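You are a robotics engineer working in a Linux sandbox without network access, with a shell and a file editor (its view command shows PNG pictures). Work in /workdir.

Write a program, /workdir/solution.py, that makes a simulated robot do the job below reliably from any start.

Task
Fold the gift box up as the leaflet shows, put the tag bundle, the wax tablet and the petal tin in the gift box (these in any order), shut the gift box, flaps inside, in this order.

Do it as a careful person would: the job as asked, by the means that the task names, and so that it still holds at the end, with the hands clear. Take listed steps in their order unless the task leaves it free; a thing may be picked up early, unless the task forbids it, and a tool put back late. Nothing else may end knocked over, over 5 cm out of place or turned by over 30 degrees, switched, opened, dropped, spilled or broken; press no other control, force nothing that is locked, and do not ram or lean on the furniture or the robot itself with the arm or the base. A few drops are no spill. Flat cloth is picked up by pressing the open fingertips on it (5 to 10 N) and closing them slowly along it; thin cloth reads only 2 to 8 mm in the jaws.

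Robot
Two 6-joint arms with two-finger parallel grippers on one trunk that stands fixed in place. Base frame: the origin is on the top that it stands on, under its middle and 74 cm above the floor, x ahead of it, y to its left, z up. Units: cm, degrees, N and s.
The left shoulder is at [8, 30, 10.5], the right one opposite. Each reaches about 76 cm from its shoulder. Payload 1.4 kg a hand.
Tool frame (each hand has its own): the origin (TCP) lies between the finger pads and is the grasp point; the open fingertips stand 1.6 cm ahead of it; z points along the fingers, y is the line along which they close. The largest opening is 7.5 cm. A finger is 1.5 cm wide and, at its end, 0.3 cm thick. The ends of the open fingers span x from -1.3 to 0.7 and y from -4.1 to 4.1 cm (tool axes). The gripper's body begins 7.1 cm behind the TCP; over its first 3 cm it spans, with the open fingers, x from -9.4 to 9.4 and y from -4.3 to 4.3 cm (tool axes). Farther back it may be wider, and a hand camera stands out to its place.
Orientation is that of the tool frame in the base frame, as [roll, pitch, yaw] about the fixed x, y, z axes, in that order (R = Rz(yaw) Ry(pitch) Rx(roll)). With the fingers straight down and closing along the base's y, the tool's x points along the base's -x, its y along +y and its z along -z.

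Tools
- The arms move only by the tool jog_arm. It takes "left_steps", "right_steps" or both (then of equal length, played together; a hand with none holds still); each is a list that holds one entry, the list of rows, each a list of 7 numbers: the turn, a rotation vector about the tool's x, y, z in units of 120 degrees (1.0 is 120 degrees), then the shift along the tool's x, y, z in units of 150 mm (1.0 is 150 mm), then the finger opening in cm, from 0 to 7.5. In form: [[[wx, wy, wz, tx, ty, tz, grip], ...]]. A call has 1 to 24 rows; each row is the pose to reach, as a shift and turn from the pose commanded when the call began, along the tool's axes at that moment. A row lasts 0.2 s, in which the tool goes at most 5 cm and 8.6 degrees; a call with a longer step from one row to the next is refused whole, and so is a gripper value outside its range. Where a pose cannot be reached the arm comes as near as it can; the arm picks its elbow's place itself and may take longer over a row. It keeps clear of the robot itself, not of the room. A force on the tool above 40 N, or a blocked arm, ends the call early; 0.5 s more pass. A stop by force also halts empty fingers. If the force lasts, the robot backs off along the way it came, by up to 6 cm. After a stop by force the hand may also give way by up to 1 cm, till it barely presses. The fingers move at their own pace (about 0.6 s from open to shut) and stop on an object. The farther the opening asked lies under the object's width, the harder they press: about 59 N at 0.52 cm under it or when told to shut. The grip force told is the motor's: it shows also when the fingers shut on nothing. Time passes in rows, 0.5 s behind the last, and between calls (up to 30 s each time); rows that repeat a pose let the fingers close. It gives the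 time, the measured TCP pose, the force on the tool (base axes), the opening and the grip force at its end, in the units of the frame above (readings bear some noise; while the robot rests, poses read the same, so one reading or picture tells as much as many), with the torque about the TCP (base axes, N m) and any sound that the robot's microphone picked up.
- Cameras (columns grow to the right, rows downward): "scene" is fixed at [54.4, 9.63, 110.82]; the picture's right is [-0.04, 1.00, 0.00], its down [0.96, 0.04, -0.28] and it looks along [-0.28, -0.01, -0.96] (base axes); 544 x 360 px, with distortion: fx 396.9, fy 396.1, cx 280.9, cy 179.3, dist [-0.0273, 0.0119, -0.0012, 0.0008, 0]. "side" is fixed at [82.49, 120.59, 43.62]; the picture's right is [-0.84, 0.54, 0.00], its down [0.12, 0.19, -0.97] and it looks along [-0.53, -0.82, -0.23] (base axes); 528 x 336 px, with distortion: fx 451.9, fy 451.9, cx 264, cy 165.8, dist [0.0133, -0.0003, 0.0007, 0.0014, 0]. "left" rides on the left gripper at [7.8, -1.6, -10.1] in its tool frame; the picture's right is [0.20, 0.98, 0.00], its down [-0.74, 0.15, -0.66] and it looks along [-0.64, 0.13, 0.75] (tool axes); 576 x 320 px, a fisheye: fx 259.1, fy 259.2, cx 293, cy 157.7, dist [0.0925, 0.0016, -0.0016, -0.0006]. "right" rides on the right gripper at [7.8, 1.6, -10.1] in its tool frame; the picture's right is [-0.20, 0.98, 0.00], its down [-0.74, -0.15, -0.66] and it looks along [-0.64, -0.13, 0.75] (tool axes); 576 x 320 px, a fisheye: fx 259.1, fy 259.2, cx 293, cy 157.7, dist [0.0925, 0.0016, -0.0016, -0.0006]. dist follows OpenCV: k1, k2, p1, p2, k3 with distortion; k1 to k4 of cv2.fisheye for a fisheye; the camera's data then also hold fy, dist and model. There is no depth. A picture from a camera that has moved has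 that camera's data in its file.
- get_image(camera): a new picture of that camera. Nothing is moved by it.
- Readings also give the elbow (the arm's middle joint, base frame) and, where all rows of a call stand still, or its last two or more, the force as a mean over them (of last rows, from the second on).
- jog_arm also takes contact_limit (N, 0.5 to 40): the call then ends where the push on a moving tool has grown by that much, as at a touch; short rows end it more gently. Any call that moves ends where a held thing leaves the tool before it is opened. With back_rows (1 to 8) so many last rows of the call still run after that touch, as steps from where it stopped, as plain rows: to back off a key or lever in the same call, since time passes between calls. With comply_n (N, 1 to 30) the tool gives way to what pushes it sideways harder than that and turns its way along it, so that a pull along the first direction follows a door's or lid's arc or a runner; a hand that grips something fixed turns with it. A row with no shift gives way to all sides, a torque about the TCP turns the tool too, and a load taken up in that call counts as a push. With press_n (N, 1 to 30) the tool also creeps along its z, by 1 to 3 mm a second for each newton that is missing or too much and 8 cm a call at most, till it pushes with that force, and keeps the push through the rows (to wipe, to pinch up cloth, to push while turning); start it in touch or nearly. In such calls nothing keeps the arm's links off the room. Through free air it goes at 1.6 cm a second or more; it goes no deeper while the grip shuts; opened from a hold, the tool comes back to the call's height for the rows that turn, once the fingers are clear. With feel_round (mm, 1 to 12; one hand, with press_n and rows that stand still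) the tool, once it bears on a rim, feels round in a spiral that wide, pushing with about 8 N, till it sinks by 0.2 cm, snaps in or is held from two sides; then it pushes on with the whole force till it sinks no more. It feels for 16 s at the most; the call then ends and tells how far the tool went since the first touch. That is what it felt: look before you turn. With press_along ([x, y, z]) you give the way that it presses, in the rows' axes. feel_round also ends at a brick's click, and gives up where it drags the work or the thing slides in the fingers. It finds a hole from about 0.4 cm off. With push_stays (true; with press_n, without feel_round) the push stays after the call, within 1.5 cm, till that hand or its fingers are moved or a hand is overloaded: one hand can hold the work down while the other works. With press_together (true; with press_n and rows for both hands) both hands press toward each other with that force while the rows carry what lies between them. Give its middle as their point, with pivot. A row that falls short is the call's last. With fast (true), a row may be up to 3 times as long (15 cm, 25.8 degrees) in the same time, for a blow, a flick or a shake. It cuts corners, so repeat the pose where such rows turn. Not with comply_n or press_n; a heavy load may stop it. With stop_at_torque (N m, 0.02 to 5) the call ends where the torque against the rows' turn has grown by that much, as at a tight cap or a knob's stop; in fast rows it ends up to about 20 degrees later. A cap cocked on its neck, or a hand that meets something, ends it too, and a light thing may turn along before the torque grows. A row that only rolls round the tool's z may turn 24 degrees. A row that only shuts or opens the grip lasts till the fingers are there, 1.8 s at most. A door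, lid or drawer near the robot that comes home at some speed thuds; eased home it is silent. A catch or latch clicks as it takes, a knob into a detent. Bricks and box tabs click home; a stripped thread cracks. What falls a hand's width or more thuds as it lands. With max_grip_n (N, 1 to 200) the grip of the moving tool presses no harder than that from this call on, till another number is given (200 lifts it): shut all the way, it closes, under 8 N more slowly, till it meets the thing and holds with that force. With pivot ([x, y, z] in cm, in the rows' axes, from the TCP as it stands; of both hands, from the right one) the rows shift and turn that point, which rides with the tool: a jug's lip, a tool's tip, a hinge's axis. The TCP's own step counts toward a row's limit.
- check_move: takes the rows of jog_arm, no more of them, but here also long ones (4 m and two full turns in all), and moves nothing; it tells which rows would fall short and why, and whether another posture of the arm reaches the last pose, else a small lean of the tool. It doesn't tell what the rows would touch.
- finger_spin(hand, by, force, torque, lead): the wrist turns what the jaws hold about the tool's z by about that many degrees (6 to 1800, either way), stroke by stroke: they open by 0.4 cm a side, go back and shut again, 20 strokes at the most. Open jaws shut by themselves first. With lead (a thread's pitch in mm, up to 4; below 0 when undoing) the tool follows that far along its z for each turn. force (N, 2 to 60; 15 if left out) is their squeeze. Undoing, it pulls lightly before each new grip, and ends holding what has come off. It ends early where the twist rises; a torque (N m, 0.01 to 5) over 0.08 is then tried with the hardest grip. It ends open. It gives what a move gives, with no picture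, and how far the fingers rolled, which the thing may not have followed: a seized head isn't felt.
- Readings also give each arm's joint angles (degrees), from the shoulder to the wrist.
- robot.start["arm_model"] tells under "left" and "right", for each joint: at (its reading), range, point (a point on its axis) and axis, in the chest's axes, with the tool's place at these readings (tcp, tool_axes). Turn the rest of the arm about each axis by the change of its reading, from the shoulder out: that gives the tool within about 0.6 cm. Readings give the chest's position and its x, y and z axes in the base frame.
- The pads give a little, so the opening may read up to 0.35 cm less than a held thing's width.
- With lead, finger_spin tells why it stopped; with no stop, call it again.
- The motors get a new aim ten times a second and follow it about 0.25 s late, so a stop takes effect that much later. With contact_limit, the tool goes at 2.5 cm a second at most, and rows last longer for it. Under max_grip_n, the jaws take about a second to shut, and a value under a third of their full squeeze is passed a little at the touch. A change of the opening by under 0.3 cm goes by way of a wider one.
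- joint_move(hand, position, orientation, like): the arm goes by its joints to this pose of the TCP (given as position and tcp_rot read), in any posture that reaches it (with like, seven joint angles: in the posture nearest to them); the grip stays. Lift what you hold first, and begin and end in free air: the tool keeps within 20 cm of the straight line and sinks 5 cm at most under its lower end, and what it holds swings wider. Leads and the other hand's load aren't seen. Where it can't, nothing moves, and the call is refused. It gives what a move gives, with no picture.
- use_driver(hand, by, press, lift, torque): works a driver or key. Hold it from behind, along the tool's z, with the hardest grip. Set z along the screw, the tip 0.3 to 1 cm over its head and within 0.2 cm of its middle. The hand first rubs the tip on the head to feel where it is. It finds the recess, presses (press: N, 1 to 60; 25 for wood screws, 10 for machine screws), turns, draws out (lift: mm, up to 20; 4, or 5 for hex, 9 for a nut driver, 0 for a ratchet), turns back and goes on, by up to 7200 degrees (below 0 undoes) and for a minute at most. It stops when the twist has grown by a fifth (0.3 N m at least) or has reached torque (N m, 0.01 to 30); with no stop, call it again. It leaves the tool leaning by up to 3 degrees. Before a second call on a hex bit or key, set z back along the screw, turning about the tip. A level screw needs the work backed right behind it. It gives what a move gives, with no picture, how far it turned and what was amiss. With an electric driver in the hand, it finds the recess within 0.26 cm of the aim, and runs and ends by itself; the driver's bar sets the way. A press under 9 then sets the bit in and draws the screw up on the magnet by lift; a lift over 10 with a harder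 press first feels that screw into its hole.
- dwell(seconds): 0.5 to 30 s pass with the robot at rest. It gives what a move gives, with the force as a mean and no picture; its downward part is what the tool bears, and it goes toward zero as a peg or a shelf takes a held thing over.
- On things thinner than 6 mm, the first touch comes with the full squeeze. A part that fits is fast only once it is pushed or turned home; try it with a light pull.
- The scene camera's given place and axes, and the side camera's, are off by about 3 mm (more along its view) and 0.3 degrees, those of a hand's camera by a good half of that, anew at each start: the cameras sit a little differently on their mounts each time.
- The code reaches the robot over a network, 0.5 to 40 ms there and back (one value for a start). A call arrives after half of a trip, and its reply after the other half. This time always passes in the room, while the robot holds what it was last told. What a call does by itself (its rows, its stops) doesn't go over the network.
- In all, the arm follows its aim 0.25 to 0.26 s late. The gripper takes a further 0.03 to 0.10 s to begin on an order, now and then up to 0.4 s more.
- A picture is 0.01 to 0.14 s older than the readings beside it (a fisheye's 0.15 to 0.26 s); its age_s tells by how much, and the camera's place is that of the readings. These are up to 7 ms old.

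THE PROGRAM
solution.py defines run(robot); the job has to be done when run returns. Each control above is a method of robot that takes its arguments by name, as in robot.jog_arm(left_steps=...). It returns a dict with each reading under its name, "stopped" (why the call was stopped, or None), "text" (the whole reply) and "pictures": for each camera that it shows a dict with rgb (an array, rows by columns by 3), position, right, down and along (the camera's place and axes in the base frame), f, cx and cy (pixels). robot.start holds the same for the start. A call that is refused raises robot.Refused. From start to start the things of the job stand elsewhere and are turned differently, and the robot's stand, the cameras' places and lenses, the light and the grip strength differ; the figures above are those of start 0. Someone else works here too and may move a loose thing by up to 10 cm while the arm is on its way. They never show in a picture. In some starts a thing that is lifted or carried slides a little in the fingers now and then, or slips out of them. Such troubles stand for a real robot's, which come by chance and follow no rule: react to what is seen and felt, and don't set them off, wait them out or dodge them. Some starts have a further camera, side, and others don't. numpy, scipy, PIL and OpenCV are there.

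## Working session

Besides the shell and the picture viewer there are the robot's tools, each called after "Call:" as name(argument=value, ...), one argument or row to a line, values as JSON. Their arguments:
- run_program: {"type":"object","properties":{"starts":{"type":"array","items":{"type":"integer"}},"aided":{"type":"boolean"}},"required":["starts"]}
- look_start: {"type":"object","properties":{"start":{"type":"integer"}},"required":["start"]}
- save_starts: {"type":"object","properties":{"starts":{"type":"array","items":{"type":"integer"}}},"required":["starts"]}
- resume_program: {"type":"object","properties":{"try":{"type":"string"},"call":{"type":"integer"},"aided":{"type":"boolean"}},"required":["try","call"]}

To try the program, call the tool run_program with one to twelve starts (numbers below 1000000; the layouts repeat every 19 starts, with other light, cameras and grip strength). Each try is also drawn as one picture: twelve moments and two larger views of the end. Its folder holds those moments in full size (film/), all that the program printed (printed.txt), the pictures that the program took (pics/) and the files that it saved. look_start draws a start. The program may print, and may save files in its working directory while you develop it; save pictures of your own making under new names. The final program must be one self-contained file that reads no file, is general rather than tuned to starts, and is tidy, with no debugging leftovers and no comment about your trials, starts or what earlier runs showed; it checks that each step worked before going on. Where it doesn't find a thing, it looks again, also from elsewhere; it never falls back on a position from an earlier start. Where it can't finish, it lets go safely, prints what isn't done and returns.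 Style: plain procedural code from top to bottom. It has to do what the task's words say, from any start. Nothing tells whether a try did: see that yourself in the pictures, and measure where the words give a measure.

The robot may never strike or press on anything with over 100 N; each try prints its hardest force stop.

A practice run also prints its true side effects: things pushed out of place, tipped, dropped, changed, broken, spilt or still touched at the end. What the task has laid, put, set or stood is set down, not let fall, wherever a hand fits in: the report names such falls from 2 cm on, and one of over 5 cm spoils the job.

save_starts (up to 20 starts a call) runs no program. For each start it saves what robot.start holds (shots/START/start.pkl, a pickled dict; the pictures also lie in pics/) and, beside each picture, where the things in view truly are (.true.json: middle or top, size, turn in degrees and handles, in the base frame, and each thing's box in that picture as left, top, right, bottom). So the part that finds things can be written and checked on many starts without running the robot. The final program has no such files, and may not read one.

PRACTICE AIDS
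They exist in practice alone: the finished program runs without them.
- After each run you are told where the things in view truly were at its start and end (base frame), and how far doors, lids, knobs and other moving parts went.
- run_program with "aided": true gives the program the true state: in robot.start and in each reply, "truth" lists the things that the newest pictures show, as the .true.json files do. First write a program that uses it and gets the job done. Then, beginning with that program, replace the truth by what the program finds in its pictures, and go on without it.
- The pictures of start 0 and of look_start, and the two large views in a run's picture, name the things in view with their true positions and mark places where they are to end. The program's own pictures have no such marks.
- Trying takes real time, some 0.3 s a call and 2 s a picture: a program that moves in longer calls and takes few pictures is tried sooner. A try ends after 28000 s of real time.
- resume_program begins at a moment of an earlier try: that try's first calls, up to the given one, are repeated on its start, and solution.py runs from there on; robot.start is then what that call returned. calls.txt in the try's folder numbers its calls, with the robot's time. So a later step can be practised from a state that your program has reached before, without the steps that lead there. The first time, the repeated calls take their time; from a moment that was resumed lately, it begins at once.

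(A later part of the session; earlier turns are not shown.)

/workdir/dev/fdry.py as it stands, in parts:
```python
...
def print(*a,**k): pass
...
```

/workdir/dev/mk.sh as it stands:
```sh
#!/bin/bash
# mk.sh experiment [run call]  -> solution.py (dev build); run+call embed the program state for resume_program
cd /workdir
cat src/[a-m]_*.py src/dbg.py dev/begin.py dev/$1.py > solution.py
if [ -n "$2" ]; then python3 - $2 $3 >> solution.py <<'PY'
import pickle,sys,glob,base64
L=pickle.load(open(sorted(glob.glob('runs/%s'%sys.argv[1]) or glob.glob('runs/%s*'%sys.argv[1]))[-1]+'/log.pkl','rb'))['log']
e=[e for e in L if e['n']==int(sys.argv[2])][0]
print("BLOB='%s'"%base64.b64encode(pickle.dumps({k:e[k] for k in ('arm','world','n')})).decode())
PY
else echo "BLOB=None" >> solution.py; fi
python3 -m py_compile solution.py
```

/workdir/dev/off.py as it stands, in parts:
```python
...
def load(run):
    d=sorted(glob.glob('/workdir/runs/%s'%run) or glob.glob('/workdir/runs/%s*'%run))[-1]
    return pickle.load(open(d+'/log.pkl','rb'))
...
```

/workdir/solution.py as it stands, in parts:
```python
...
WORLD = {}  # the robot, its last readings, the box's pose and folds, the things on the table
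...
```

```bash
cd /workdir; cat runs/062_start53/diag.txt | cut -c1-260 | head -60; cat dev/wt.py
```

```text
PLAN press the tabs home 1.06 | l az-90 dip75 cam90 | r az16 dip62 cam-83 | gap 3.1
   resync right [ 0.41  0.55  0.32 -1.71  0.78 -0.73]
[326] see  0.93 sll(0.1 -0.0 0.1) slr(0.1 0.3 0.4) ERR box(0.06 -0.02 0.4) WT 78/70 IW 101/108
[328]   2: FE+=84 FE-=84 BE+=83 BE-=83 S+=86 S-=84 FW=53 WT=48 IW=65 BW=36 | l tip(6.1 0.3 5.5) d(0.1 0.3 -0.5) F(1 -2 2) w0.33
[329]   3: S-=86 WT=49 IW=69 | l tip(6.0 0.2 4.8) d(0.1 0.2 0.2) F(1 -1 6) w0.33
[330]   4: FE+=87 FE-=87 BE+=85 BE-=85 S+=90 S-=90 FW=55 WT=50 IW=73 | l tip(5.8 0.2 4.3) d(-0.1 0.3 -0.2) F(-1 -0 14) w0.33
[331]   5: | l tip(5.9 0.2 4.5) d(-0.1 0.2 -0.1) F(-5 3 -0) w0.33
[332]   6: FE+=84 FE-=84 BE+=83 BE-=84 S+=86 S-=84 FW=53 WT=48 IW=65 | l tip(6.1 -0.1 8.5) d(0.2 -0.1 -0.5) F(-0 0 -3) w0.33
[338] see FW,WT,IW 0.98 FW=55 WT=40 IW=72 sll(0.1 -0.1 0.2) slr(-0.1 -0.2 -0.4) ERR box(0.06 -0.15 -0.2) FE+ 90/84 IW 72/65 WT 40/48 FE- 90/84
[338] after press the tabs home: box(-0.1 0.1 0.2) FE+=84 FE-=84 BE+=83 BE-=84 S+=86 S-=84 FW=53 WT=48 IW=65
PLAN press the tabs home 1.36 | l az-90 dip60 cam90 | r az54 dip62 cam-45 | gap 2.6
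[344] see  0.96 sll(0.1 -0.1 0.1) slr(0.0 0.1 0.2) ERR box(0.11 -0.15 0.1) IW 72/65 WT 41/48 FE+ 90/84 FE- 90/84
DX 0.5
[346]   2: box(-0.1 0.2 -0.1) | l tip(6.4 0.1 5.6) d(-0.1 0.2 -0.4) F(-0 -2 3) w0.33
[347]   3: box(-0.1 0.2 -0.1) S-=86 WT=49 IW=68 | l tip(6.5 0.0 5.0) d(0.0 0.2 0.4) F(2 -1 8) w0.32
[348]   4: box(-0.0 0.2 -0.3) tilt3 FE+=87 FE-=87 BE+=85 BE-=85 S+=90 S-=90 WT=51 IW=73 BW=34 | l tip(6.6 0.1 4.2) d(0.2 0.3 -0.3) F(-1 -0 14) w0.34
[349]   5: box(-0.0 0.2 -0.1) | l tip(6.3 -0.2 4.8) d(-0.1 0.0 0.2) F(2 -0 0) w0.34
[350]   6: box(-0.0 0.2 -0.1) FE+=84 FE-=84 BE+=83 BE-=84 S+=86 S-=84 WT=48 IW=65 | l tip(6.6 -0.2 8.4) d(0.2 -0.0 -0.6) F(-1 -0 -3) w0.34
PLAN press the tabs home 1.38 | l az-90 dip60 cam90 | r az57 dip62 cam-42 | gap 2.4
[360] see  0.92 sll(0.0 0.0 0.2) slr(0.0 -0.0 0.0) ERR box(0.18 -0.25 0.0) IW 73/65 WT 41/48 FE- 90/84
DX -0.5
[362]   2: box(-0.2 0.3 0.2) | l tip(5.6 -0.1 5.7) d(0.0 0.2 -0.3) F(1 -0 2) w0.34
[363]   3: box(-0.2 0.3 0.2) FE+=87 FE-=87 S+=89 S-=89 FW=54 WT=50 IW=72 | l tip(5.4 -0.1 4.9) d(-0.1 0.1 0.3) F(2 0 8) w0.33
[364]   4: box(-0.1 0.3 -0.0) tilt3 FE+=88 FE-=88 BE+=85 BE-=85 S+=90 S-=90 IW=74 | l tip(5.6 0.1 4.3) d(0.1 0.4 -0.2) F(-0 0 15) w0.33
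[365]   5: box(-0.1 0.3 -0.0) | l tip(5.3 -0.2 4.8) d(-0.2 0.1 0.2) F(-5 4 2) w0.33
[366]   6: box(-0.1 0.3 -0.0) FE+=84 FE-=84 BE+=83 BE-=84 S+=86 S-=84 FW=53 WT=48 IW=65 | l tip(5.8 -0.4 8.7) d(0.3 -0.2 -0.3) F(-0 1 -3) w0.33
PLAN press the tabs home 1.33 | l az-90 dip60 cam90 | r az57 dip62 cam-42 | gap 2.4
[376] see  0.92 sll(0.1 -0.0 0.2) slr(0.0 0.0 0.0) ERR box(0.19 -0.22 -0.0) IW 73/65 WT 41/48 FE- 90/84
DX 0.8
[378]   2: box(-0.2 0.3 0.0) | l tip(6.9 0.1 5.8) d(0.0 0.3 -0.2) F(0 -1 3) w0.33
[379]   3: box(-0.2 0.3 0.0) FW=51 WT=49 IW=67 | l tip(7.0 0.0 5.0) d(0.2 0.3 0.4) F(-0 -0 6) w0.33
[380]   4: box(-0.1 0.2 -0.3) tilt6 S-=85 | l tip(7.3 0.1 4.3) d(0.5 0.3 -0.3) F(1 2 14) w0.32
[381]   5: box(-0.1 0.2 -0.3) tilt1 IW=68 | l tip(7.0 -0.1 5.0) d(0.1 0.1 0.4) F(-2 2 5) w0.35
[382]   6: box(-0.1 0.2 -0.3) S-=84 WT=48 IW=65 | l tip(7.1 -0.1 8.5) d(0.3 0.1 -0.6) F(-0 1 -3) w0.34
PLAN press the tabs home 1.33 | l az-90 dip60 cam90 | r az57 dip62 cam-42 | gap 2.4
[392] see  0.92 sll(0.0 -0.0 0.2) slr(0.0 -0.0 0.0) ERR box(0.26 -0.28 -0.1) IW 72/65 WT 41/48 FE+ 89/84 FE- 90/83
DX -0.8
[394]   2: box(-0.3 0.3 0.1) WT=49 IW=66 | l tip(5.3 -0.0 5.6) d(-0.1 0.3 -0.4) F(2 1 4) w0.34
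[395]   3: box(-0.3 0.3 0.1) FE+=86 FE-=86 S+=89 S-=89 IW=72 | l tip(5.3 0.1 5.0) d(-0.1 0.4 0.3) F(3 -1 10) w0.36
[396]   4: box(-0.2 0.3 0.3) FE+=88 FE-=88 BE+=85 BE-=85 S+=90 S-=90 FW=53 WT=48 IW=76 | l tip(5.1 0.0 4.6) d(-0.3 0.4 0.1) F(-0 0 18) w0.36
[397]   5: box(-0.2 0.3 0.1) | l tip(5.1 0.0 4.8) d(-0.1 0.3 0.2) F(-4 3 6) w0.36
[398]   6: box(-0.2 0.3 0.1) FE+=84 FE-=84 BE+=83 BE-=84 S+=86 S-=84 IW=65 | l tip(5.4 -0.5 8.5) d(0.2 -0.2 -0.5) F(-0 0 -3) w0.34
Not done: test.
cpu 31 calls 82 time 1136
# wt.py GLOBS : course of the lock (WT, IW) after it clicked
import glob,pickle,sys,re
for g in sys.argv[1:]:
  for d in sorted(glob.glob('/workdir/runs/'+g+'*')):
    try: L=pickle.load(open(d+'/log.pkl','rb'))['log']
    except Exception: continue
    ends=[(int(m[1]),m[2][:14]) for m in re.finditer(r'\[(\d+)\] after ([^:]*)',open(d+'/diag.txt').read())]
    cl=0; last=None; out=''
    for e in L:
        c=str(e['r'].get('heard')).count('click'); cl+=c
        t={x['name']:x for x in e['r'].get('truth',[])}
        if cl>1 and 'gift box wall top' in t:
            w=t['gift box wall top']['now']; s='L' if w>75.5 else 'l' if w>73 else 'u' if w>66 else 'X'
            if s!=last or c: out+=' %s%.0f%s@%d%s'%(s,w,'c'*c,e['n'],'' if last is None else '('+next((l for n,l in ends if n>=e['n']),'?').replace('the ','')[:9]+')')
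            last=s
    if out: print(d.split('/')[-1],out[:260],'END %.0f'%w)
```

```bash
cd /workdir; python3 - <<'E'
import pickle
for run,a,b in (('062_start53',318,330),('059_start53',295,345)):
    L=pickle.load(open('runs/%s/log.pkl'%run,'rb'))['log']
    print(run, L[0].keys())
    for e in L:
        if a<=e['n']<=b:
            t={x['name']:x for x in e['r'].get('truth',[])}
            g=lambda n: '%.0f'%t[n]['now'] if n in t else '-'
            names=[n for n in t if 'wall' in n]
            print(e['n'],e.get('name',e.get('call')),'t%.0f'%e['r']['time'],[(n[9:],g(n)) for n in names],e['r'].get('heard'),'w %.2f %.2f'%(e['r']['left_width'],e['r']['right_width']))
E
python3 dev/wt.py 05[2-9]
```

```text
062_start53 dict_keys(['n', 'r', 'arm', 'world'])
321 None t948 [('back wall', '36'), ('wall top', '70'), ('inner wall', '108'), ('front wall', '90')] None w 2.78 0.00
322 None t949 [('back wall', '36'), ('wall top', '70'), ('inner wall', '108'), ('front wall', '90')] None w 2.78 0.00
323 None t954 [('wall top', '70'), ('inner wall', '108'), ('front wall', '90'), ('back wall', '36')] None w 0.33 0.00
052_start0  L79cc@308 END 76
052_start20  L80cc@292 l76@448(move box ) END 76
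052_start22  L81cc@338 END 80
052_start25  L80cc@260 l75@290(move box ) L76@341(move box ) l76@342(move box ) L76@388(put tag b) l76@430(move box ) L76@442(shut lid) END 76
052_start26  L80cc@285 END 77
052_start27  L81cc@279 END 76
052_start28  L79cc@284 l76@311(move box ) END 75
052_start31  L82cc@258 X60@274(raise bac) END 44
052_start37  L81cc@311 END 77
057_start21  L81cc@312 END 83
059_start40  L80cc@267 l75@284(raise bac) L76@346(move box ) l76@347(move box ) L76@378(move box ) END 76
059_start42  L80cc@292 END 77
059_start43  L80cc@255 END 78
059_start49  L80cc@295 END 76
059_start50  L82cc@271 X59@288(raise bac) END 52
059_start51  L81cc@287 END 78
059_start52  L80cc@296 l75@316(raise bac) u73@381(move box ) X50@498(shut lid) END 44
059_start53  L81cc@301 u72@315(raise bac) X62@348(move box ) END 57
059_start54  L81cc@273 l75@295(raise bac) L76@405(move box ) END 76
059_start55  L82cc@298 END 82
059_start56  L80cc@290 END 79Traceback (most recent call last):
  File "<stdin>", line 10, in <module>
KeyError: 'time'
```

```bash
cd /workdir; cat > dev/tt.py <<'E'
# tt.py RUN a b : wall angles per call
import pickle,sys,glob
run,a,b=sys.argv[1],int(sys.argv[2]),int(sys.argv[3])
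L=pickle.load(open(sorted(glob.glob('/workdir/runs/%s*'%run))[-1]+'/log.pkl','rb'))['log']
for e in L:
    if a<=e['n']<=b:
        r=e['r'];t={x['name']:x for x in r.get('truth',[])}
        g=lambda n: '%.0f'%t['gift box '+n]['now'] if 'gift box '+n in t else '-'
        print(e['n'],'t%.0f'%r.get('time',0),'FW',g('front wall'),'WT',g('wall top'),'IW',g('inner wall'),'BW',g('back wall'),r.get('heard') or '','w %.2f %.2f'%(r.get('left_width',-1),r.get('right_width',-1)), r.get('left_wrist_force'), r.get('right_wrist_force'))
E
python3 dev/tt.py 062_start53 320 329; python3 dev/tt.py 059_start53 298 350; cat src/dbg.py | head -60
```

```text
321 t948 FW 90 WT 70 IW 108 BW 36  w 2.78 0.00 [-0.5, -0.8, -3.6] [0.9, 0.4, 2.8]
322 t949 FW 90 WT 70 IW 108 BW 36  w 2.78 0.00 [-1.0, -0.5, -2.8] [0.6, -0.6, -2.6]
323 t954 FW 90 WT 70 IW 108 BW 36  w 0.33 0.00 [0.6, 0.5, 3.0] [0.6, -1.2, -2.5]
324 t0 FW 90 WT 70 IW 108 BW 36  w -1.00 -1.00 None None
325 t0 FW 90 WT 70 IW 108 BW 36  w -1.00 -1.00 None None
326 t0 FW 90 WT 70 IW 108 BW 36  w -1.00 -1.00 None None
327 t960 FW 56 WT 48 IW 66 BW 36  w 0.33 0.00 [0.6, 0.4, 1.6] [-2.1, -1.4, 24.6]
328 t961 FW 53 WT 48 IW 65 BW 36  w 0.33 0.00 [0.8, -2.2, 2.0] [-2.0, -0.9, 24.5]
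329 t962 FW 52 WT 49 IW 69 BW 35  w 0.33 0.00 [1.1, -1.0, 6.3] [-2.0, -1.6, 23.8]
298 t856 FW 90 WT 76 IW 103 BW 0  w 0.40 0.00 [4.8, -2.6, 1.9] [0.1, 0.1, 24.0]
299 t857 FW 90 WT 76 IW 102 BW 0  w 0.37 0.00 [0.5, 1.0, 6.2] [-1.0, 1.2, 23.5]
300 t858 FW 89 WT 80 IW 99 BW 0  w 0.36 0.00 [-0.9, 0.3, 16.9] [0.3, 0.4, 24.3]
301 t860 FW 89 WT 81 IW 98 BW 0 click, click w 3.04 0.00 [-0.2, 1.0, -3.4] [0.1, 1.1, 24.6]
302 t862 FW 89 WT 81 IW 98 BW 0  w 3.04 0.00 [-0.3, 0.3, -3.3] [-0.9, 0.7, -3.4]
303 t0 FW 89 WT 81 IW 98 BW 0  w -1.00 -1.00 None None
304 t0 FW 89 WT 81 IW 98 BW 0  w -1.00 -1.00 None None
305 t866 FW 89 WT 81 IW 98 BW 0  w 3.04 0.00 [-0.9, -0.9, -4.3] [-0.7, -0.4, -2.6]
306 t871 FW 89 WT 81 IW 98 BW 0  w 3.04 0.00 [-1.0, -1.0, -3.7] [0.7, 1.1, -4.5]
307 t0 FW 89 WT 81 IW 98 BW 0  w -1.00 -1.00 None None
308 t888 FW 89 WT 81 IW 98 BW 0  w 3.04 0.00 [0.0, 0.1, 2.6] [0.7, 0.7, -1.9]
309 t0 FW 89 WT 81 IW 98 BW 0  w -1.00 -1.00 None None
310 t0 FW 89 WT 81 IW 98 BW 0  w -1.00 -1.00 None None
311 t893 FW 89 WT 81 IW 98 BW 0  w 2.24 0.00 [-0.8, 0.6, 2.9] [1.6, 0.3, -1.5]
312 t894 FW 90 WT 80 IW 100 BW 0  w 0.88 0.00 [-5.9, 3.3, 0.1] [0.7, 0.5, -1.5]
313 t899 FW 91 WT 81 IW 99 BW 72  w 1.11 0.00 [-2.4, -0.1, 16.5] [1.0, -0.2, -1.4]
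314 t930 FW 91 WT 81 IW 100 BW 74  w 1.07 0.00 [-3.0, 0.9, 16.2] [2.0, 0.3, -0.1]
315 t934 FW 90 WT 72 IW 108 BW 36  w 0.88 0.00 [-6.6, 3.5, -0.5] [1.1, 0.0, -0.6]
316 t936 FW 90 WT 70 IW 108 BW 36  w 2.73 0.00 [-5.8, 4.3, -2.5] [1.7, -0.1, -1.6]
317 t937 FW 90 WT 70 IW 108 BW 36  w 2.73 0.00 [-0.1, 0.5, -2.9] [1.1, -1.0, -0.1]
318 t0 FW 90 WT 70 IW 108 BW 36  w -1.00 -1.00 None None
319 t942 FW 90 WT 70 IW 108 BW 36  w 2.73 0.00 [-0.7, -1.4, -4.8] [0.7, 0.2, -0.7]
320 t0 FW 90 WT 70 IW 108 BW 36  w -1.00 -1.00 None None
321 t976 FW 90 WT 70 IW 108 BW 36  w 2.73 7.50 [0.9, -0.2, -1.8] [4.9, 3.4, 1.5]
322 t0 FW 90 WT 70 IW 108 BW 36  w -1.00 -1.00 None None
323 t0 FW 90 WT 70 IW 108 BW 36  w -1.00 -1.00 None None
324 t981 FW 90 WT 70 IW 108 BW 36  w 2.73 7.50 [2.5, 0.0, -0.5] [-1.5, 1.2, 3.8]
325 t983 FW 90 WT 70 IW 108 BW 36  w 2.73 4.74 [1.0, -0.5, -0.4] [2.0, -0.7, 0.1]
326 t986 FW - WT 70 IW 108 BW 36  w 2.73 4.74 [1.8, 0.0, -0.5] [3.5, 3.6, 0.1]
327 t988 FW - WT 70 IW 108 BW 36  w 2.73 4.74 [1.5, -1.3, 0.4] [0.4, -1.0, 6.2]
328 t989 FW - WT 70 IW 108 BW 36  w 2.73 5.27 [1.9, -0.9, -0.4] [2.7, 0.7, -0.3]
329 t991 FW - WT 70 IW 108 BW 36  w 2.73 5.27 [1.7, -0.7, -1.0] [1.0, -0.7, -3.5]
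330 t0 FW - WT 70 IW 108 BW 36  w -1.00 -1.00 None None
331 t996 FW 90 WT 70 IW 108 BW -  w 2.73 5.27 [0.9, -1.3, -0.3] [-6.1, 0.6, -5.2]
332 t0 FW 90 WT 70 IW 108 BW -  w -1.00 -1.00 None None
333 t1005 FW - WT - IW - BW 36  w 2.73 0.02 [1.7, 0.6, -0.4] [5.3, 2.0, 0.5]
334 t0 FW - WT - IW - BW 36  w -1.00 -1.00 None None
335 t0 FW - WT - IW - BW 36  w -1.00 -1.00 None None
336 t1013 FW - WT - IW - BW 36  w 2.73 0.02 [1.1, -0.2, -0.5] [0.7, 0.3, 9.8]
337 t1016 FW - WT - IW - BW 36  w 2.73 0.02 [1.0, -0.6, -1.2] [3.7, -1.2, 6.7]
338 t1017 FW - WT - IW - BW 36  w 2.73 0.02 [1.9, -0.9, -0.4] [0.8, -1.3, -2.8]
339 t0 FW - WT - IW - BW 36  w -1.00 -1.00 None None
340 t1021 FW 90 WT 70 IW 108 BW -  w 2.73 0.02 [1.9, 0.2, 0.2] [-6.6, 1.5, -5.7]
341 t0 FW 90 WT 70 IW 108 BW -  w -1.00 -1.00 None None
342 t1039 FW 90 WT 70 IW 108 BW 36  w 2.73 3.03 [1.5, 0.0, -0.8] [-7.2, -8.0, -4.0]
343 t0 FW 90 WT 70 IW 108 BW 36  w -1.00 -1.00 None None
344 t0 FW 90 WT 70 IW 108 BW 36  w -1.00 -1.00 None None
345 t1044 FW 89 WT 68 IW 105 BW 36  w 2.73 2.23 [1.6, -1.2, -0.1] [0.4, 0.0, 0.7]
346 t1046 FW 90 WT 71 IW 109 BW 34  w 2.73 0.86 [1.8, 0.6, -0.5] [-2.2, -2.0, -3.5]
347 t1051 FW 90 WT 71 IW 109 BW 34  w 2.73 0.86 [1.5, -0.6, 0.1] [2.4, 0.6, 2.0]
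348 t1052 FW 87 WT 62 IW 88 BW 33  w 2.73 2.78 [0.9, 0.0, 0.2] [2.5, 0.9, -2.3]
349 t1054 FW 85 WT 57 IW 81 BW 33  w 2.73 2.78 [1.5, -0.5, -0.6] [-0.6, -0.1, -2.9]
350 t0 FW 85 WT 57 IW 81 BW 33  w -1.00 -1.00 None None

import pickle, time, os
np.set_printoptions(precision=2, suppress=True, linewidth=170)
LOG=[]; TRUTH={}; OBS=[]
def note(reply):
    WORLD["readings"].update(reply)
    WORLD["clicks"] = WORLD.get("clicks",0) + str(reply.get("heard")).count("click")
    if reply.get("truth"): TRUTH.update({x["name"]:x for x in reply["truth"]})
    LOG.append({"n":len(LOG)+1+WORLD.get("n0",0),"r":reply,"arm":{h:dict(ARM[h]) for h in ARM},"world":{k:(dict(v) if isinstance(v,dict) else v) for k,v in WORLD.items() if k not in("robot","readings")}})
    extra=[l for l in reply["text"].split("\n") if not l.startswith(("time","left_","right_","chest","left joints","right joints","stops so far","hardest press","taken","every row"))]
    if extra: print("   [%d]"%LOG[-1]["n"],"; ".join(extra).replace("out of reach, approached as far as the arm can","short")[:200])
    return reply
SHORT = {"right front ear": "FE+", "left front ear": "FE-", "right back ear": "BE+", "left back ear": "BE-", "right side": "S+", "left side": "S-", "front wall": "FW", "wall top": "WT", "inner wall": "IW", "back wall": "BW", "lid": "LID", "lid flap": "FLAP", "right lid wing": "W+", "left lid wing": "W-"}
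PIV={'back wall':(-6.25,0),'front wall':(6.25,0),'left side':(0,-9.15),'right side':(0,9.15)}
def true_box(truth=None):
    t={x['name']:x for x in (truth or WORLD["readings"].get("truth",[]))}; a=[];b=[]
    for n,p in PIV.items():
        if 'gift box '+n in t: a.append(complex(*p)); b.append(complex(*t['gift box '+n]['pivot'][:2]))
    if len(a)<2:
        if 'gift box' in t: return on_table(*t['gift box']['centre'][:2],t['gift box']['yaw']-90)
        return WORLD["box"]
    a=np.array(a);b=np.array(b); r=np.sum((b-b.mean())*np.conj(a-a.mean())); r/=abs(r); c=b.mean()-r*a.mean()
    return on_table(c.real,c.imag,np.degrees(np.angle(r)))
TOLD={}
def tell(label,*hands,full=False):
    t={x["name"]:x for x in WORLD["readings"].get("truth",[])}
    B=true_box(); D=inverse(WORLD["box"])@B
    out="[%d] %s:"%(len(LOG)+WORLD.get("n0",0),label)
    if max(abs(D[0,3]),abs(D[1,3]),abs(yaw_of(D))/6)>0.12: out+=" box(%.1f %.1f %.1f)"%(D[0,3],D[1,3],yaw_of(D))
    if "gift box" in t and t["gift box"]["tilt"]: out+=" tilt%g"%t["gift box"]["tilt"]
    for n,s in SHORT.items():
        if "gift box "+n in t:
            a=t["gift box "+n]["now"]
            if abs(a-(0 if full else TOLD.get(s,0)))>0.9: out+=" %s=%.0f"%(s,a); TOLD[s]=a
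    for h in hands:
        f=lambda v:"(%s)"%" ".join("%.1f"%x for x in v)
        p=apply(inverse(B)@where(h),TIP)
        out+=" | %s tip%s d%s F%s"%(h[0],f(p),f(p-apply(inverse(B)@aimed(h),TIP)),"(%.0f %.0f %.0f)"%tuple(B[:3,:3].T@WORLD["readings"][h+"_wrist_force"]))
        if 0.05<WORLD["readings"][h+"_width"]<7.3: out+=" w%.2f"%WORLD["readings"][h+"_width"]
    print(out)
def save_state(name):
    pickle.dump({"arm":ARM,"world":{k:v for k,v in WORLD.items() if k not in("robot","readings")},"n":len(LOG)+WORLD.get("n0",0)},open("state_%s.pkl"%name,"wb"))
    print("STATE",name,"at call",len(LOG)+WORLD.get("n0",0))
def load_state(robot,blob):
    import base64
    d=pickle.loads(base64.b64decode(blob))
    ARM.update({h:{"failed":[],"stuck":np.zeros((0,6)),"slack":np.zeros(6),**a} for h,a in d["arm"].items()}); WORLD.update(d["world"]); WORLD.update(robot=robot,readings=dict(robot.start),n0=d["n"])
def dump(robot):
    pickle.dump({"log":LOG,"obs":OBS,"start":robot.start},open("log.pkl","wb"))
def chk(label,hand,Ts,grip,other=None,ogrip=0):
    q=joints_for(hand,np.reshape(Ts,(-1,4,4))); o=OTHER[hand]
    oq=ARM[o]['aim'] if other is None else joints_for(o,other)
    b=arm_balls(hand,q,grip)
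    print("%s: room %.0f self %.1f other %.1f/%.1f table %.1f"%(label,room(hand,q).min(),self_gap(hand,q,grip),gap(b,arm_balls(o,oq,ogrip)),gap(arm_balls(hand,q,grip,False),arm_balls(o,oq,ogrip,False)),(b[:,4:HAND,2]-b[:,4:HAND,3]).min()),q[room(hand,q).argmin()].round(0))
TRUE_NAME={"right front ear":("front ear",1),"left front ear":("front ear",-1),"right back ear":("back ear",1),"left back ear":("back ear",-1),"right side":("side",1),"left side":("side",-1),"front wall":"front","wall top":"top","inner wall":"inner","back wall":"back","lid":"lid","lid flap":"flap","right lid wing":("wing",1),"left lid wing":("wing",-1)}
def true_folds():
    return {TRUE_NAME[x["name"][9:]]:x["now"] for x in WORLD["readings"].get("truth",[]) if x["name"][9:] in TRUE_NAME}
def show(label,cost,paths):
    out="PLAN %s %.2f"%(label,cost); bw=[]
    for h,path in (paths or {}).items():
```

```bash
cd /workdir; cat dev/begin.py; echo ------; cat dev/all.py; echo -----; cat dev/d.sh; cat dev/sum.sh; sed -n 60,100p src/dbg.py
```

```text
import builtins
DIAG=open('diag.txt','w')
def print(*a,**k):
    builtins.print(*a,**k,file=DIAG); DIAG.flush()
    if str(a[0]).startswith(('Not done','Done','cpu')): builtins.print(*a)
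_run=run; _survey=survey
def survey(robot):
    if BLOB: load_state(robot,BLOB); resume()
    else: _survey(robot)
    after_survey()
def resume(): pass
def after_survey(): pass
def run(robot):
    t=time.process_time()
    try: _run(robot)
    except Exception as e:
        import traceback; print(traceback.format_exc()); print('Not done: CRASH',repr(e))
    finally: dump(robot); print("cpu %.0f calls %d time %.0f"%(time.process_time()-t,len(LOG),WORLD["readings"]["time"]))
def sync():
    WORLD['box']=true_box(); WORLD['folds']={**WORLD['folds'],**true_folds()}; WORLD['things']={**WORLD['things'],**true_things()}
def wait(t): note(WORLD['robot'].dwell(seconds=t))
_look=look
def look(camera):
    p=_look(camera); p['n']=LOG[-1]['n']; return p
------
-----
cat /workdir/runs/$(ls /workdir/runs | tail -1)/diag.txt | tr '\n' '~' | sed 's/~   ff/ ff/g' | tr '~' '\n' | cut -c1-${W:-170}
#!/bin/bash
# sum.sh RUNGLOB : compact log; V=1 adds the looks, V=2 all
P="after |FAILED|Not done|Done|short|stopped|leant|Traceback|Error|^cpu|  reach|UNSEEN|left the|heard"
[ "$V" = 1 ] && P="$P| see |share|rehearse|resync"; [ "$V" = 2 ] && P="."
for r in "$@"; do for d in /workdir/runs/${r}*; do echo "== ${d##*/}"; grep -E "$P" $d/diag.txt | awk -v a=${A:-0} -v b=${B:-99999} '{if (match($0,/\[[0-9]+\] /)) n=substr($0,RSTART+1,RLENGTH-3)+0; if(n>=a&&n<=b)print}' | sed -E '/ see /!s/(FE|BE|S)[+-]=(8[0-9]|9[0-9]) ?//g; s/ FW=(8[7-9]|9[01]) WT=[78][0-9] IW=(9|10)[0-9]//; s/move the box within reach/move/; s/after //; s/ the / /g; s/([ (-])0\.([0-9])/\1.\2/g; s/  +/ /g' | cut -c1-${W:-140}; done; done
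    for h,path in (paths or {}).items():
        qs=joints_for(h,np.array([p["pose"] for p in path])); bw.append(both_ways(h,path))
        T=inverse(WORLD["box"])@path[min(1,len(path)-1)]["pose"]; z=T[:3,2]
        out+=" | %s az%.0f dip%.0f cam%.0f"%(h[0],np.degrees(np.arctan2(z[1],z[0])),np.degrees(np.arcsin(np.clip(-z[2],-1,1))),yaw_of(T))+"".join(" %s %.1f"%m for m in margins(h,path,qs) if m[1]<1.5)
    if len(bw)==2: out+=" | gap %.1f"%arms_gap(*bw)
    print(out); return paths
def why(l,h,opts,n=2):
    R=[]
    for c,p in opts:
        qs=joints_for(h,np.array([x['pose'] for x in p])); m=dict(margins(h,p,qs)); R.append((sum(strain(v) for v in m.values())-min(m['joints'],0),c,m,qs))
    for t,c,m,qs in sorted(R,key=lambda r:r[0])[:n]:
        print('WHY',l,h[0],'%.1f c=%.2f'%(t,c),' '.join('%s %.1f'%kv for kv in m.items() if kv[1]<1),qs[0].astype(int),qs[room(h,qs).argmin()].astype(int))
NAME={v:SHORT[k] for k,v in TRUE_NAME.items()}
def true_things():
    return {n:shifted(t['foot_top_z'][0]*UP)@on_table(*t['centre'][:2],t['yaw']+90) for n,t in TRUTH.items() if n in THINGS}
def checked(pictures,loose,expected,before,seen):
    OBS.append({'pics':[p['n'] for p in pictures],'loose':loose,'before':before,'world':{k:expected[k] for k in ('box','folds','things')}})
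    out="[%d] see %s%s %.2f"%(pictures[-1]['n'],"" if seen else "UNSEEN ",",".join(NAME.get(k,k[:3]) for k in loose),outline_share(pictures))
    out+="".join(" %s=%.0f"%(NAME[k],WORLD['folds'][k]) for k in loose if k in FOLDS)
    D=inverse(expected['box'])@WORLD['box']
    if np.hypot(*D[:2,3])>0.5 or abs(yaw_of(D))>2: out+=" moved(%.1f %.1f %.1f)"%(D[0,3],D[1,3],yaw_of(D))
    for p in pictures:
        if p['camera'] in HANDS and len(pictures)<4:
            out+=" sl%s(%.1f %.1f %.1f)"%(p['camera'][0],*(WORLD['box'][:3,:3].T@(np.radians(p['slack'])@levers(p['camera'],p['joints']))))
    if TRUTH:
        D=inverse(true_box())@WORLD['box']; out+=" ERR box(%.2f %.2f %.1f)"%(D[0,3],D[1,3],yaw_of(D))
        out+="".join(" %s %.0f/%.0f"%(NAME[k],WORLD['folds'][k],v) for k,v in true_folds().items() if abs(v-WORLD['folds'][k])>5)
        for n,T in true_things().items():
            if n in WORLD['things']:
                D=inverse(T)@WORLD['things'][n]
                if n in loose or np.hypot(*D[:2,3])>0.7: out+=" %s(%.1f %.1f %.0f)"%(n[:3],D[0,3],D[1,3],yaw_of(D))
    print(out)
```

```bash
cd /workdir; cat src/b_arm.py
```

```text
# ---------------------------------------------------------------- the arms

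JOINTS = [0, 1, 3, 4, 5, 6]
STIFFNESS = np.radians([80, 80, 80, 10, 10, 10])         # N m per degree of lag
FRICTION = np.array([0.42, 0.9, 0.9, 0.75, 0.62, 0.58])  # degrees that a joint trails its aim
PLAY = 0.18                                              # degrees that a link trails its motor
DRAG = np.array([0, 0, 0, 0.7, 0, 0])                    # rows that it trails the others
SAG = np.array([0, 0.08, 0.28, 0.15, 0.15, 0])           # degrees per N m, unseen by the motors
SQUARE = np.array([0.0, 0, 90, 90, 90, 0])               # the posture with every axis along one of the base's
LINK_MIDDLES = (np.eye(6) + np.eye(6, k=1))[:5] / 2
BORNE = np.triu(np.ones((6, 6))) * [0, 1.5, 1.0, 0.45, 0.4, 0.7]  # kg of each link that each joint bears
WIDE = 7.5
TIP = np.array([-0.1, 0.0, 1.6])


def set_up_arm(hand, start):
    model = start["arm_model"][hand]
    chest = pose(np.array(start["chest axes"]).T, start["chest position"])
    tool = pose(Rotation.from_matrix(np.array(model["tool_axes"]).T).as_matrix(), model["tcp"])
    ARM[hand] = arm = {
        "points": apply(chest, model["point"])[JOINTS],
        "axes": np.array([unit(chest[:3, :3] @ model["axis"][j]) for j in JOINTS]),
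        "zero": np.array(model["at"])[JOINTS],
        "home": np.array(model["at"])[JOINTS],
        "range": np.maximum(np.array(model["range"])[JOINTS], [[-360], [-70], [-360], [-360], [-360], [-360]]),
        "tool": chest @ tool,
        "push": np.zeros(3),
        "lead": np.zeros(6),
        "slack": np.zeros(6),
        "grip": WIDE,
        "failed": [],
        "stuck": np.zeros((0, 6)),
        "told": read_pose(hand),
    }
    tool, points, axes = chain(hand, SQUARE)
    points[:, 1] = points[0, 1]
    arm.update(zero=SQUARE, tool=tool, points=points, axes=np.round(axes))
    arm["mount"] = inverse(read_pose(hand)) @ given_camera(start["pictures"][hand])
    arm["home load"] = weight_load(hand, arm["home"])
    arm["aim"] = read_joints(hand)
    set_errors(hand, np.zeros(15))


def link_motions(hand, q):
    """How each link of the ideal arm has moved from the square posture."""
    arm = ARM[hand]
    return list(itertools.accumulate(map(about, arm["points"], arm["axes"], np.moveaxis(q - arm["zero"], -1, 0)), np.matmul))


def chain(hand, q):
    """Tool pose, joint points and joint axes of the ideal arm."""
    arm, links = ARM[hand], link_motions(hand, q)
    return (links[-1] @ arm["tool"], np.stack([apply(T, point) for T, point in zip(links, arm["points"])], -2),
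            np.stack([T[..., :3, :3] @ axis for T, axis in zip(links, arm["axes"])], -2))


def solve_chain(hand, T):
    """Joint angles of the ideal arm for the tool pose T. Out of reach, they lie beyond the joints' stops."""
    arm = ARM[hand]
    base, shoulder, elbow, bend, swivel, roll = arm["points"]
    wrist = np.r_[roll[:2], swivel[2]]
    upper, fore, short = (complex(v[2], v[0]) for v in (elbow - shoulder, bend - elbow, wrist - bend))
    D = T @ inverse(arm["tool"])
    x, y, z = np.moveaxis(apply(D, wrist) - base, -1, 0)
    swung = np.degrees(np.arctan2(y, x))
    M = turn(UP, -swung) @ D[..., :3, :3]
    pitch = np.arctan2(M[..., 0, 2], M[..., 2, 2])
    span = z + 1j * np.hypot(x, y) - complex(*(shoulder - base)[[2, 0]]) - short * np.exp(1j * pitch)
    cosine = (np.abs(span) ** 2 - abs(upper) ** 2 - abs(fore) ** 2) / (2 * abs(upper * fore))
    third = np.where(cosine < 0.98, np.arccos(np.clip(cosine, -1, 1)), -2) - np.angle(fore / upper)
    second = np.angle(span / (upper + fore * np.exp(1j * third)))
    angles = np.stack([np.radians(swung), second, third, pitch - second - third,
                       -np.arcsin(np.clip(M[..., 1, 2], -1, 1)), np.arctan2(M[..., 1, 0], M[..., 1, 1])], -1)
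    return SQUARE + np.degrees(angles) * np.sign(arm["axes"].sum(1))


def weight_load(hand, q):
    """Torque of the arm's own weight on each joint, N m."""
    T, points, axes = chain(hand, q)
    centres = np.concatenate([LINK_MIDDLES @ points, apply(T, [[-4, 0, -9]])], -2)
    moments = BORNE @ centres - BORNE.sum(1)[:, None] * points
    return 0.0981 * (moments[..., 0] * axes[..., 1] - moments[..., 1] * axes[..., 0])


def set_errors(hand, errors):
    """errors: six joint offsets, the tool's shift in the home posture, and the camera's slip on its mount."""
    arm = ARM[hand]
    arm["errors"] = errors
    arm["shift"] = chain(hand, arm["home"])[0][:3, 3] - chain(hand, arm["home"] + errors[:6])[0][:3, 3] + errors[6:9]


def unseen(hand, q):
    arm = ARM[hand]
    return arm["errors"][:6] + arm["slack"] + SAG * (weight_load(hand, q) - arm["home load"])


def true_pose(hand, q):
    """Where the tool truly is when the motors read q."""
    return shifted(ARM[hand]["shift"]) @ chain(hand, q + unseen(hand, q))[0]


def joints_for(hand, T):
    """What the motors must read for the tool to be truly at T."""
    q = solve_chain(hand, shifted(-ARM[hand]["shift"]) @ T)
    return q - unseen(hand, q)


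def room(hand, q):
    """Degrees from q to the nearest stop of a joint."""
    return np.minimum(q - ARM[hand]["range"][:, 0], ARM[hand]["range"][:, 1] - q).min(-1)


def read_pose(hand):
    readings = WORLD["readings"]
    R = Rotation.from_euler("xyz", readings[hand + "_tcp_rot"], degrees=True).as_matrix()
    return pose(R, readings[hand + "_position"])


def read_joints(hand):
    return solve_chain(hand, read_pose(hand))


def where(hand):
    return true_pose(hand, read_joints(hand))


def aimed(hand):
    return true_pose(hand, ARM[hand]["aim"])


def note(reply):
    WORLD["readings"].update(reply)
    WORLD["clicks"] += str(reply.get("heard")).count("click")
    return reply


def fill_in(paths, step, spin, least=1):
    """Poses along straight lines through the given ones, `step` cm and `spin` degrees apart at most, and how far along each is."""
    paths = np.array(paths)
    gaps = np.array([between(path[:-1], path[1:]) for path in paths])
    sizes = np.maximum(np.linalg.norm(gaps[..., :3], axis=2) / step, np.linalg.norm(gaps[..., 3:], axis=2) / spin)
    counts = np.ceil(np.maximum(sizes.max(0), least) - 0.01).astype(int)
    parts = [(k, (i + 1) / count) for k, count in enumerate(counts) for i in range(count)]
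    return [np.array([path[k] @ nudge(own[k] * t) for k, t in parts]) for path, own in zip(paths, gaps)], np.sum(parts, 1)


def levers(hand, q):
    """How far the fingertips go for a radian of each joint."""
    T, points, axes = chain(hand, q)
    return np.cross(axes, apply(T, TIP)[..., None, :] - points)


def lag_for(hand, qs, pushes):
    """How far the soft joints must be told beyond their places for the fingertips to push like that."""
    return (levers(hand, qs) * np.asarray(pushes)[:, None]).sum(2) / 100 / STIFFNESS


def halted():
    """Note that a move has failed, so that the next begins where the arms are."""
    for hand in HANDS:
        ARM[hand].update(aim=read_joints(hand), lead=np.zeros(6), push=np.zeros(3))
    return False


def send(poses, grips, **options):
    """Tell both arms their poses and openings, row by row.
    Card that springs from the jaws stops a call, and so may a joint that sticks; the rest is then sent again."""
    reasons = "left the tool|was blocked;"
    while len(grips[0]):
        poses, along = fill_in([[ARM[hand]["told"], *own] for hand, own in zip(HANDS, poses)], 4.5, 7.5)
        grips, steps, done = np.clip(grips, 0, WIDE)[:, np.ceil(along - 1.001).astype(int)], {}, 24
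        for hand, own, grip in zip(HANDS, poses, grips):
            moves = between(ARM[hand]["told"], own[:done])
            steps[hand + "_steps"] = [np.c_[moves[:, 3:] / 120, moves[:, :3] / 15, grip[:done]].tolist()]
        try:
            reply = note(WORLD["robot"].jog_arm(**steps, **options))
        except WORLD["robot"].Refused:
            return halted()
        short = re.search(r"(\w+) hand out of reach.*?row (\d+)", reply["text"])
        for hand, own in zip(HANDS, poses):
            last = own[:int(short[2]) if short else done][-1]
            held_up = short and short[1] == hand and not ARM[hand]["push"].any()
            ARM[hand]["told"] = read_pose(hand) if reply["stopped"] or held_up else last
        if reply["stopped"] or short:
            passing = re.search(r"in row (\d+).*(%s)" % reasons, reply["text"])
            if not passing or "leant on" in reply["text"]:
                return halted()
            done, reasons = int(passing[1]) - 1, "left the tool"
        poses, grips = [own[done:] for own in poses], grips[:, done:]
    return True


def play(rows, **options):
    """Run rows of joint angles, openings and pushes. Each joint is led by its friction and by the lag that gives the push."""
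    count = len(next(iter(rows.values()))[0])
    poses, grips = ({hand: [ARM[hand][key]] * count for hand in HANDS} for key in ("told", "grip"))
    for hand, (qs, grips[hand], pushes) in rows.items():
        leads = [ARM[hand]["lead"]]
        for change in np.diff(qs, axis=0, prepend=[read_joints(hand)]):
            leads.append(np.clip(leads[-1] + 6 * change, -FRICTION, FRICTION))
        poses[hand] = chain(hand, qs + leads[1:] + lag_for(hand, qs, pushes) + DRAG * np.diff(qs, axis=0, append=qs[-1:]))[0]
        ARM[hand].update(aim=qs[-1], lead=leads[-1], push=pushes[-1], grip=grips[hand][-1])
    return send(list(poses.values()), list(grips.values()), **options)


def stop(T, grip, push=(0, 0, 0), step=2.0, **more):
    """A point of a hand's path: its pose, its opening, the force it exerts, and the cm a row on the way there."""
    return {"pose": T, "grip": grip, "push": np.array(push, float), "step": step, **more}


def here(hand):
    return stop(aimed(hand), ARM[hand]["grip"], ARM[hand]["push"])


def follow(paths, rest=0, **options):
    """Move hands together in straight lines through the stops of their paths."""
    poses, grips, pushes, steps = (np.array([[point[key] for point in [here(hand)] + path] for hand, path in paths.items()])
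                                   for key in ("pose", "grip", "push", "step"))
    ramps = np.maximum(1, np.linalg.norm(np.diff(pushes, axis=1), axis=2).max(0) / 5)
    poses, along = fill_in(poses, steps[:, 1:], 5, ramps)
    keep, marks, rows = np.minimum(np.arange(len(along) + rest), len(along) - 1), np.arange(grips.shape[1]), {}
    for k, hand in enumerate(paths):
        qs = joints_for(hand, poses[k][keep])
        if room(hand, qs).min() < 0:
            return False
        rows[hand] = (qs, np.interp(along[keep], marks, grips[k]),
                      np.array([np.interp(along[keep], marks, part) for part in pushes[k].T]).T)
    return play(rows, **options)


def missing_push(hand, axes):
    """The force that would bring the fingertips from where they are to where they should be, along those axes."""
    arms = levers(hand, ARM[hand]["aim"]) * axes
    softness = arms.T @ (arms / STIFFNESS[:, None]) * np.radians(0.01) + 0.08 * np.eye(3)
    return np.linalg.solve(softness, (apply(aimed(hand), TIP) - apply(where(hand), TIP)) * axes)


def holds(hand, width):
    return width[0] < WORLD["readings"][hand + "_width"] < width[1]


def work(paths, **options):
    """Run paths side by side. A stop of the first may ask to `rest` some rows, `wait` some seconds, `insist` with up to so many N,
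    begin a stroke only `unless` so many clicks were heard, or check the `width` that the jaws hold. False if cut short or that check fails."""
    worker, first = next(iter(paths)), 0
    extra = {hand: np.zeros(3) for hand in paths}
    for last, point in enumerate(paths[worker], 1):
        if WORLD["clicks"] >= point.get("unless", np.inf) and not ARM[worker]["push"].any():
            first = last
        if first == last or last < len(paths[worker]) and not {"rest", "insist"} & set(point):
            continue
        most = point.get("insist", 0)
        extra = {hand: more * most / max(np.max(most), np.linalg.norm(more), 1) for hand, more in extra.items()}
        parts = {hand: [dict(each, push=each["push"] + extra[hand]) for each in paths[hand][first:last]] for hand in paths}
        done = follow(parts, point.get("rest", 0), **options)
        tell("  %d" % last, *paths)  # DEV
        if not done or not holds(worker, point.get("width", (-9, 99))):
            return False
        if "wait" in point:
            note(WORLD["robot"].dwell(seconds=point["wait"]))
        extra = {hand: more + missing_push(hand, np.sign(most)) for hand, more in extra.items()}
        first = last
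    return True


def swing(hand, way, grip, rest=1):
    """Move a hand by its joints through the postures of `way`."""
    way = np.array([ARM[hand]["aim"], *way])
    fine = np.vstack([np.linspace(a, b, 9) for a, b in zip(way, way[1:])])
    poses = chain(hand, fine)[0]
    gaps = between(poses[:-1], poses[1:])
    rows = np.r_[0, np.cumsum(np.maximum(np.linalg.norm(gaps[:, :3], axis=1) / 3, np.linalg.norm(gaps[:, 3:], axis=1) / 5.5))]
    count = int(rows[-1]) + 1
    times = np.r_[0.4, np.arange(1, count), count - 0.4, [count] * (rest + 1)] * rows[-1] / count
    qs = np.array([np.interp(times, rows, joint) for joint in fine.T]).T
    return play({hand: (qs, np.full(len(qs), float(grip)), np.zeros((len(qs), 3)))})
```

```bash
cd /workdir; cat > dev/x54.py <<'E'
def after_survey():
    WORLD["folds"]={**WORLD["folds"],"back":36.}
E
dev/mk.sh x54 059_start53 320; ls -la solution.py
```

```text
-rw-r--r-- 1 agent agent 119604 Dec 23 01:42 solution.py
```

Call:
resume_program(
  try="059_start53",
  call=320,
  aided=true,
)

```text
start 53: the program ran to its end; ended at 1688 s after 304 calls; force stops 0; side effects: none; picture: runs/063_start53/film.png
truly, at the start (base frame, cm): gift box middle [21.9, 13.4, 0.2], turned 89.0 degrees; tag bundle middle [21.4, -16.5, 0.8], turned 172.0 degrees; gift box inside top [21.7, 13.4, 0.3], turned 89.0 degrees; wax tablet middle [12.3, -13.4, 0.8], turned 111.0 degrees; petal tin middle [10.9, 45.0, 0.9], turned -37.0 degrees; gift box right front ear middle [30.8, 24.5, 0.2], turned to -0.0 degrees (shut 90.0, open 0.0); gift box inner wall middle [35.2, 13.1, 0.2], turned to -0.0 degrees (shut 90.0, open 0.0); gift box wall top middle [32.8, 13.1, 0.2], turned to -0.0 degrees (shut 90.0, open 0.0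); gift box right side middle [22.1, 24.7, 0.2], turned to 0.0 degrees (shut 90.0, open 0.0); gift box front wall middle [30.3, 13.2, 0.2], turned to -0.0 degrees (shut 90.0, open 0.0); gift box right back ear middle [13.8, 24.9, 0.2], turned to 0.0 degrees (shut 90.0, open 0.0); gift box left front ear middle [30.2, 1.9, 0.2], turned to -0.0 degrees (shut 90.0, open 0.0); gift box back wall middle [13.4, 13.6, 0.2], turned to -0.0 degrees (shut 90.0, open 0.0); gift box left side middle [21.6, 2.1, 0.2], turned to 0.0 degrees (shut 90.0, open 0.0); gift box right lid wing middle [5.5, 24.0, 0.2], turned to 0.0 degrees (shut 90.0, open 0.0); gift box lid middle [5.5, 13.8, 0.2], turned to -0.0 degrees (shut 90.0, open 0.0)
truly, at the end (base frame, cm): gift box middle [22.4, -10.4, 0.2], turned 4.0 degrees; tag bundle middle [27.2, -10.7, 1.1], turned -177.0 degrees; gift box inside top [22.3, -10.2, 0.3], turned 4.0 degrees; petal tin middle [22.5, -9.4, 1.9], turned -35.0 degrees; gift box right front ear middle [29.2, -15.8, 2.3], turned to 89.6 degrees (shut 90.0, open 0.0); gift box wall top middle [22.8, -16.3, 4.6], turned to 73.3 degrees (shut 90.0, open 0.0); gift box right side middle [31.5, -9.7, 2.3], turned to 89.7 degrees (shut 90.0, open 0.0); gift box right lid wing middle [31.1, -9.3, 2.9], turned to 87.5 degrees (shut 90.0, open 0.0); gift box front wall middle [22.8, -16.6, 2.3], turned to 89.6 degrees (shut 90.0, open 0.0); gift box inner wall middle [22.8, -15.9, 2.5], turned to 105.3 degrees (shut 90.0, open 0.0); gift box lid flap middle [22.7, -15.5, 2.8], turned to 86.8 degrees (shut 90.0, open 0.0); gift box lid middle [22.3, -9.6, 4.5], turned to 92.7 degrees (shut 90.0, open 0.0); gift box left front ear middle [16.3, -16.7, 2.3], turned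 to 89.6 degrees (shut 90.0, open 0.0); gift box right back ear middle [28.6, -3.9, 2.3], turned to 89.3 degrees (shut 90.0, open 0.0); gift box back wall middle [21.9, -4.0, 2.3], turned to 87.0 degrees (shut 90.0, open 0.0); gift box left lid wing middle [13.6, -10.5, 2.9], turned to 87.5 degrees (shut 90.0, open 0.0)
truly, parts that move: gift box right front ear turns from 90 (shut) to 0 (open) degrees: -0 at the start, -0 to 92.3 on the way, 89.6 at the end; gift box inner wall turns from 90 (shut) to 0 (open) degrees: -0 at the start, -0 to 111.2 on the way, 105.3 at the end; gift box wall top turns from 90 (shut) to 0 (open) degrees: -0 at the start, -0 to 79.5 on the way, 73.3 at the end; gift box right side turns from 90 (shut) to 0 (open) degrees: 0 at the start, 0 to 90.1 on the way, 89.7 at the end; gift box front wall turns from 90 (shut) to 0 (open) degrees: -0 at the start, -0 to 90.6 on the way, 89.6 at the end; gift box right back ear turns from 90 (shut) to 0 (open) degrees: 0 at the start, 0 to 93.4 on the way, 89.3 at the end; gift box left front ear turns from 90 (shut) to 0 (open) degrees: -0 at the start, -0 to 93.7 on the way, 89.6 at the end; gift box back wall turns from 90 (shut) to 0 (open) degrees: -0 at the start, -0 to 90.6 on the way, 87 at the end
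Done: the gift box is folded, packed and shut.
cpu 175 calls 304 time 1688
```

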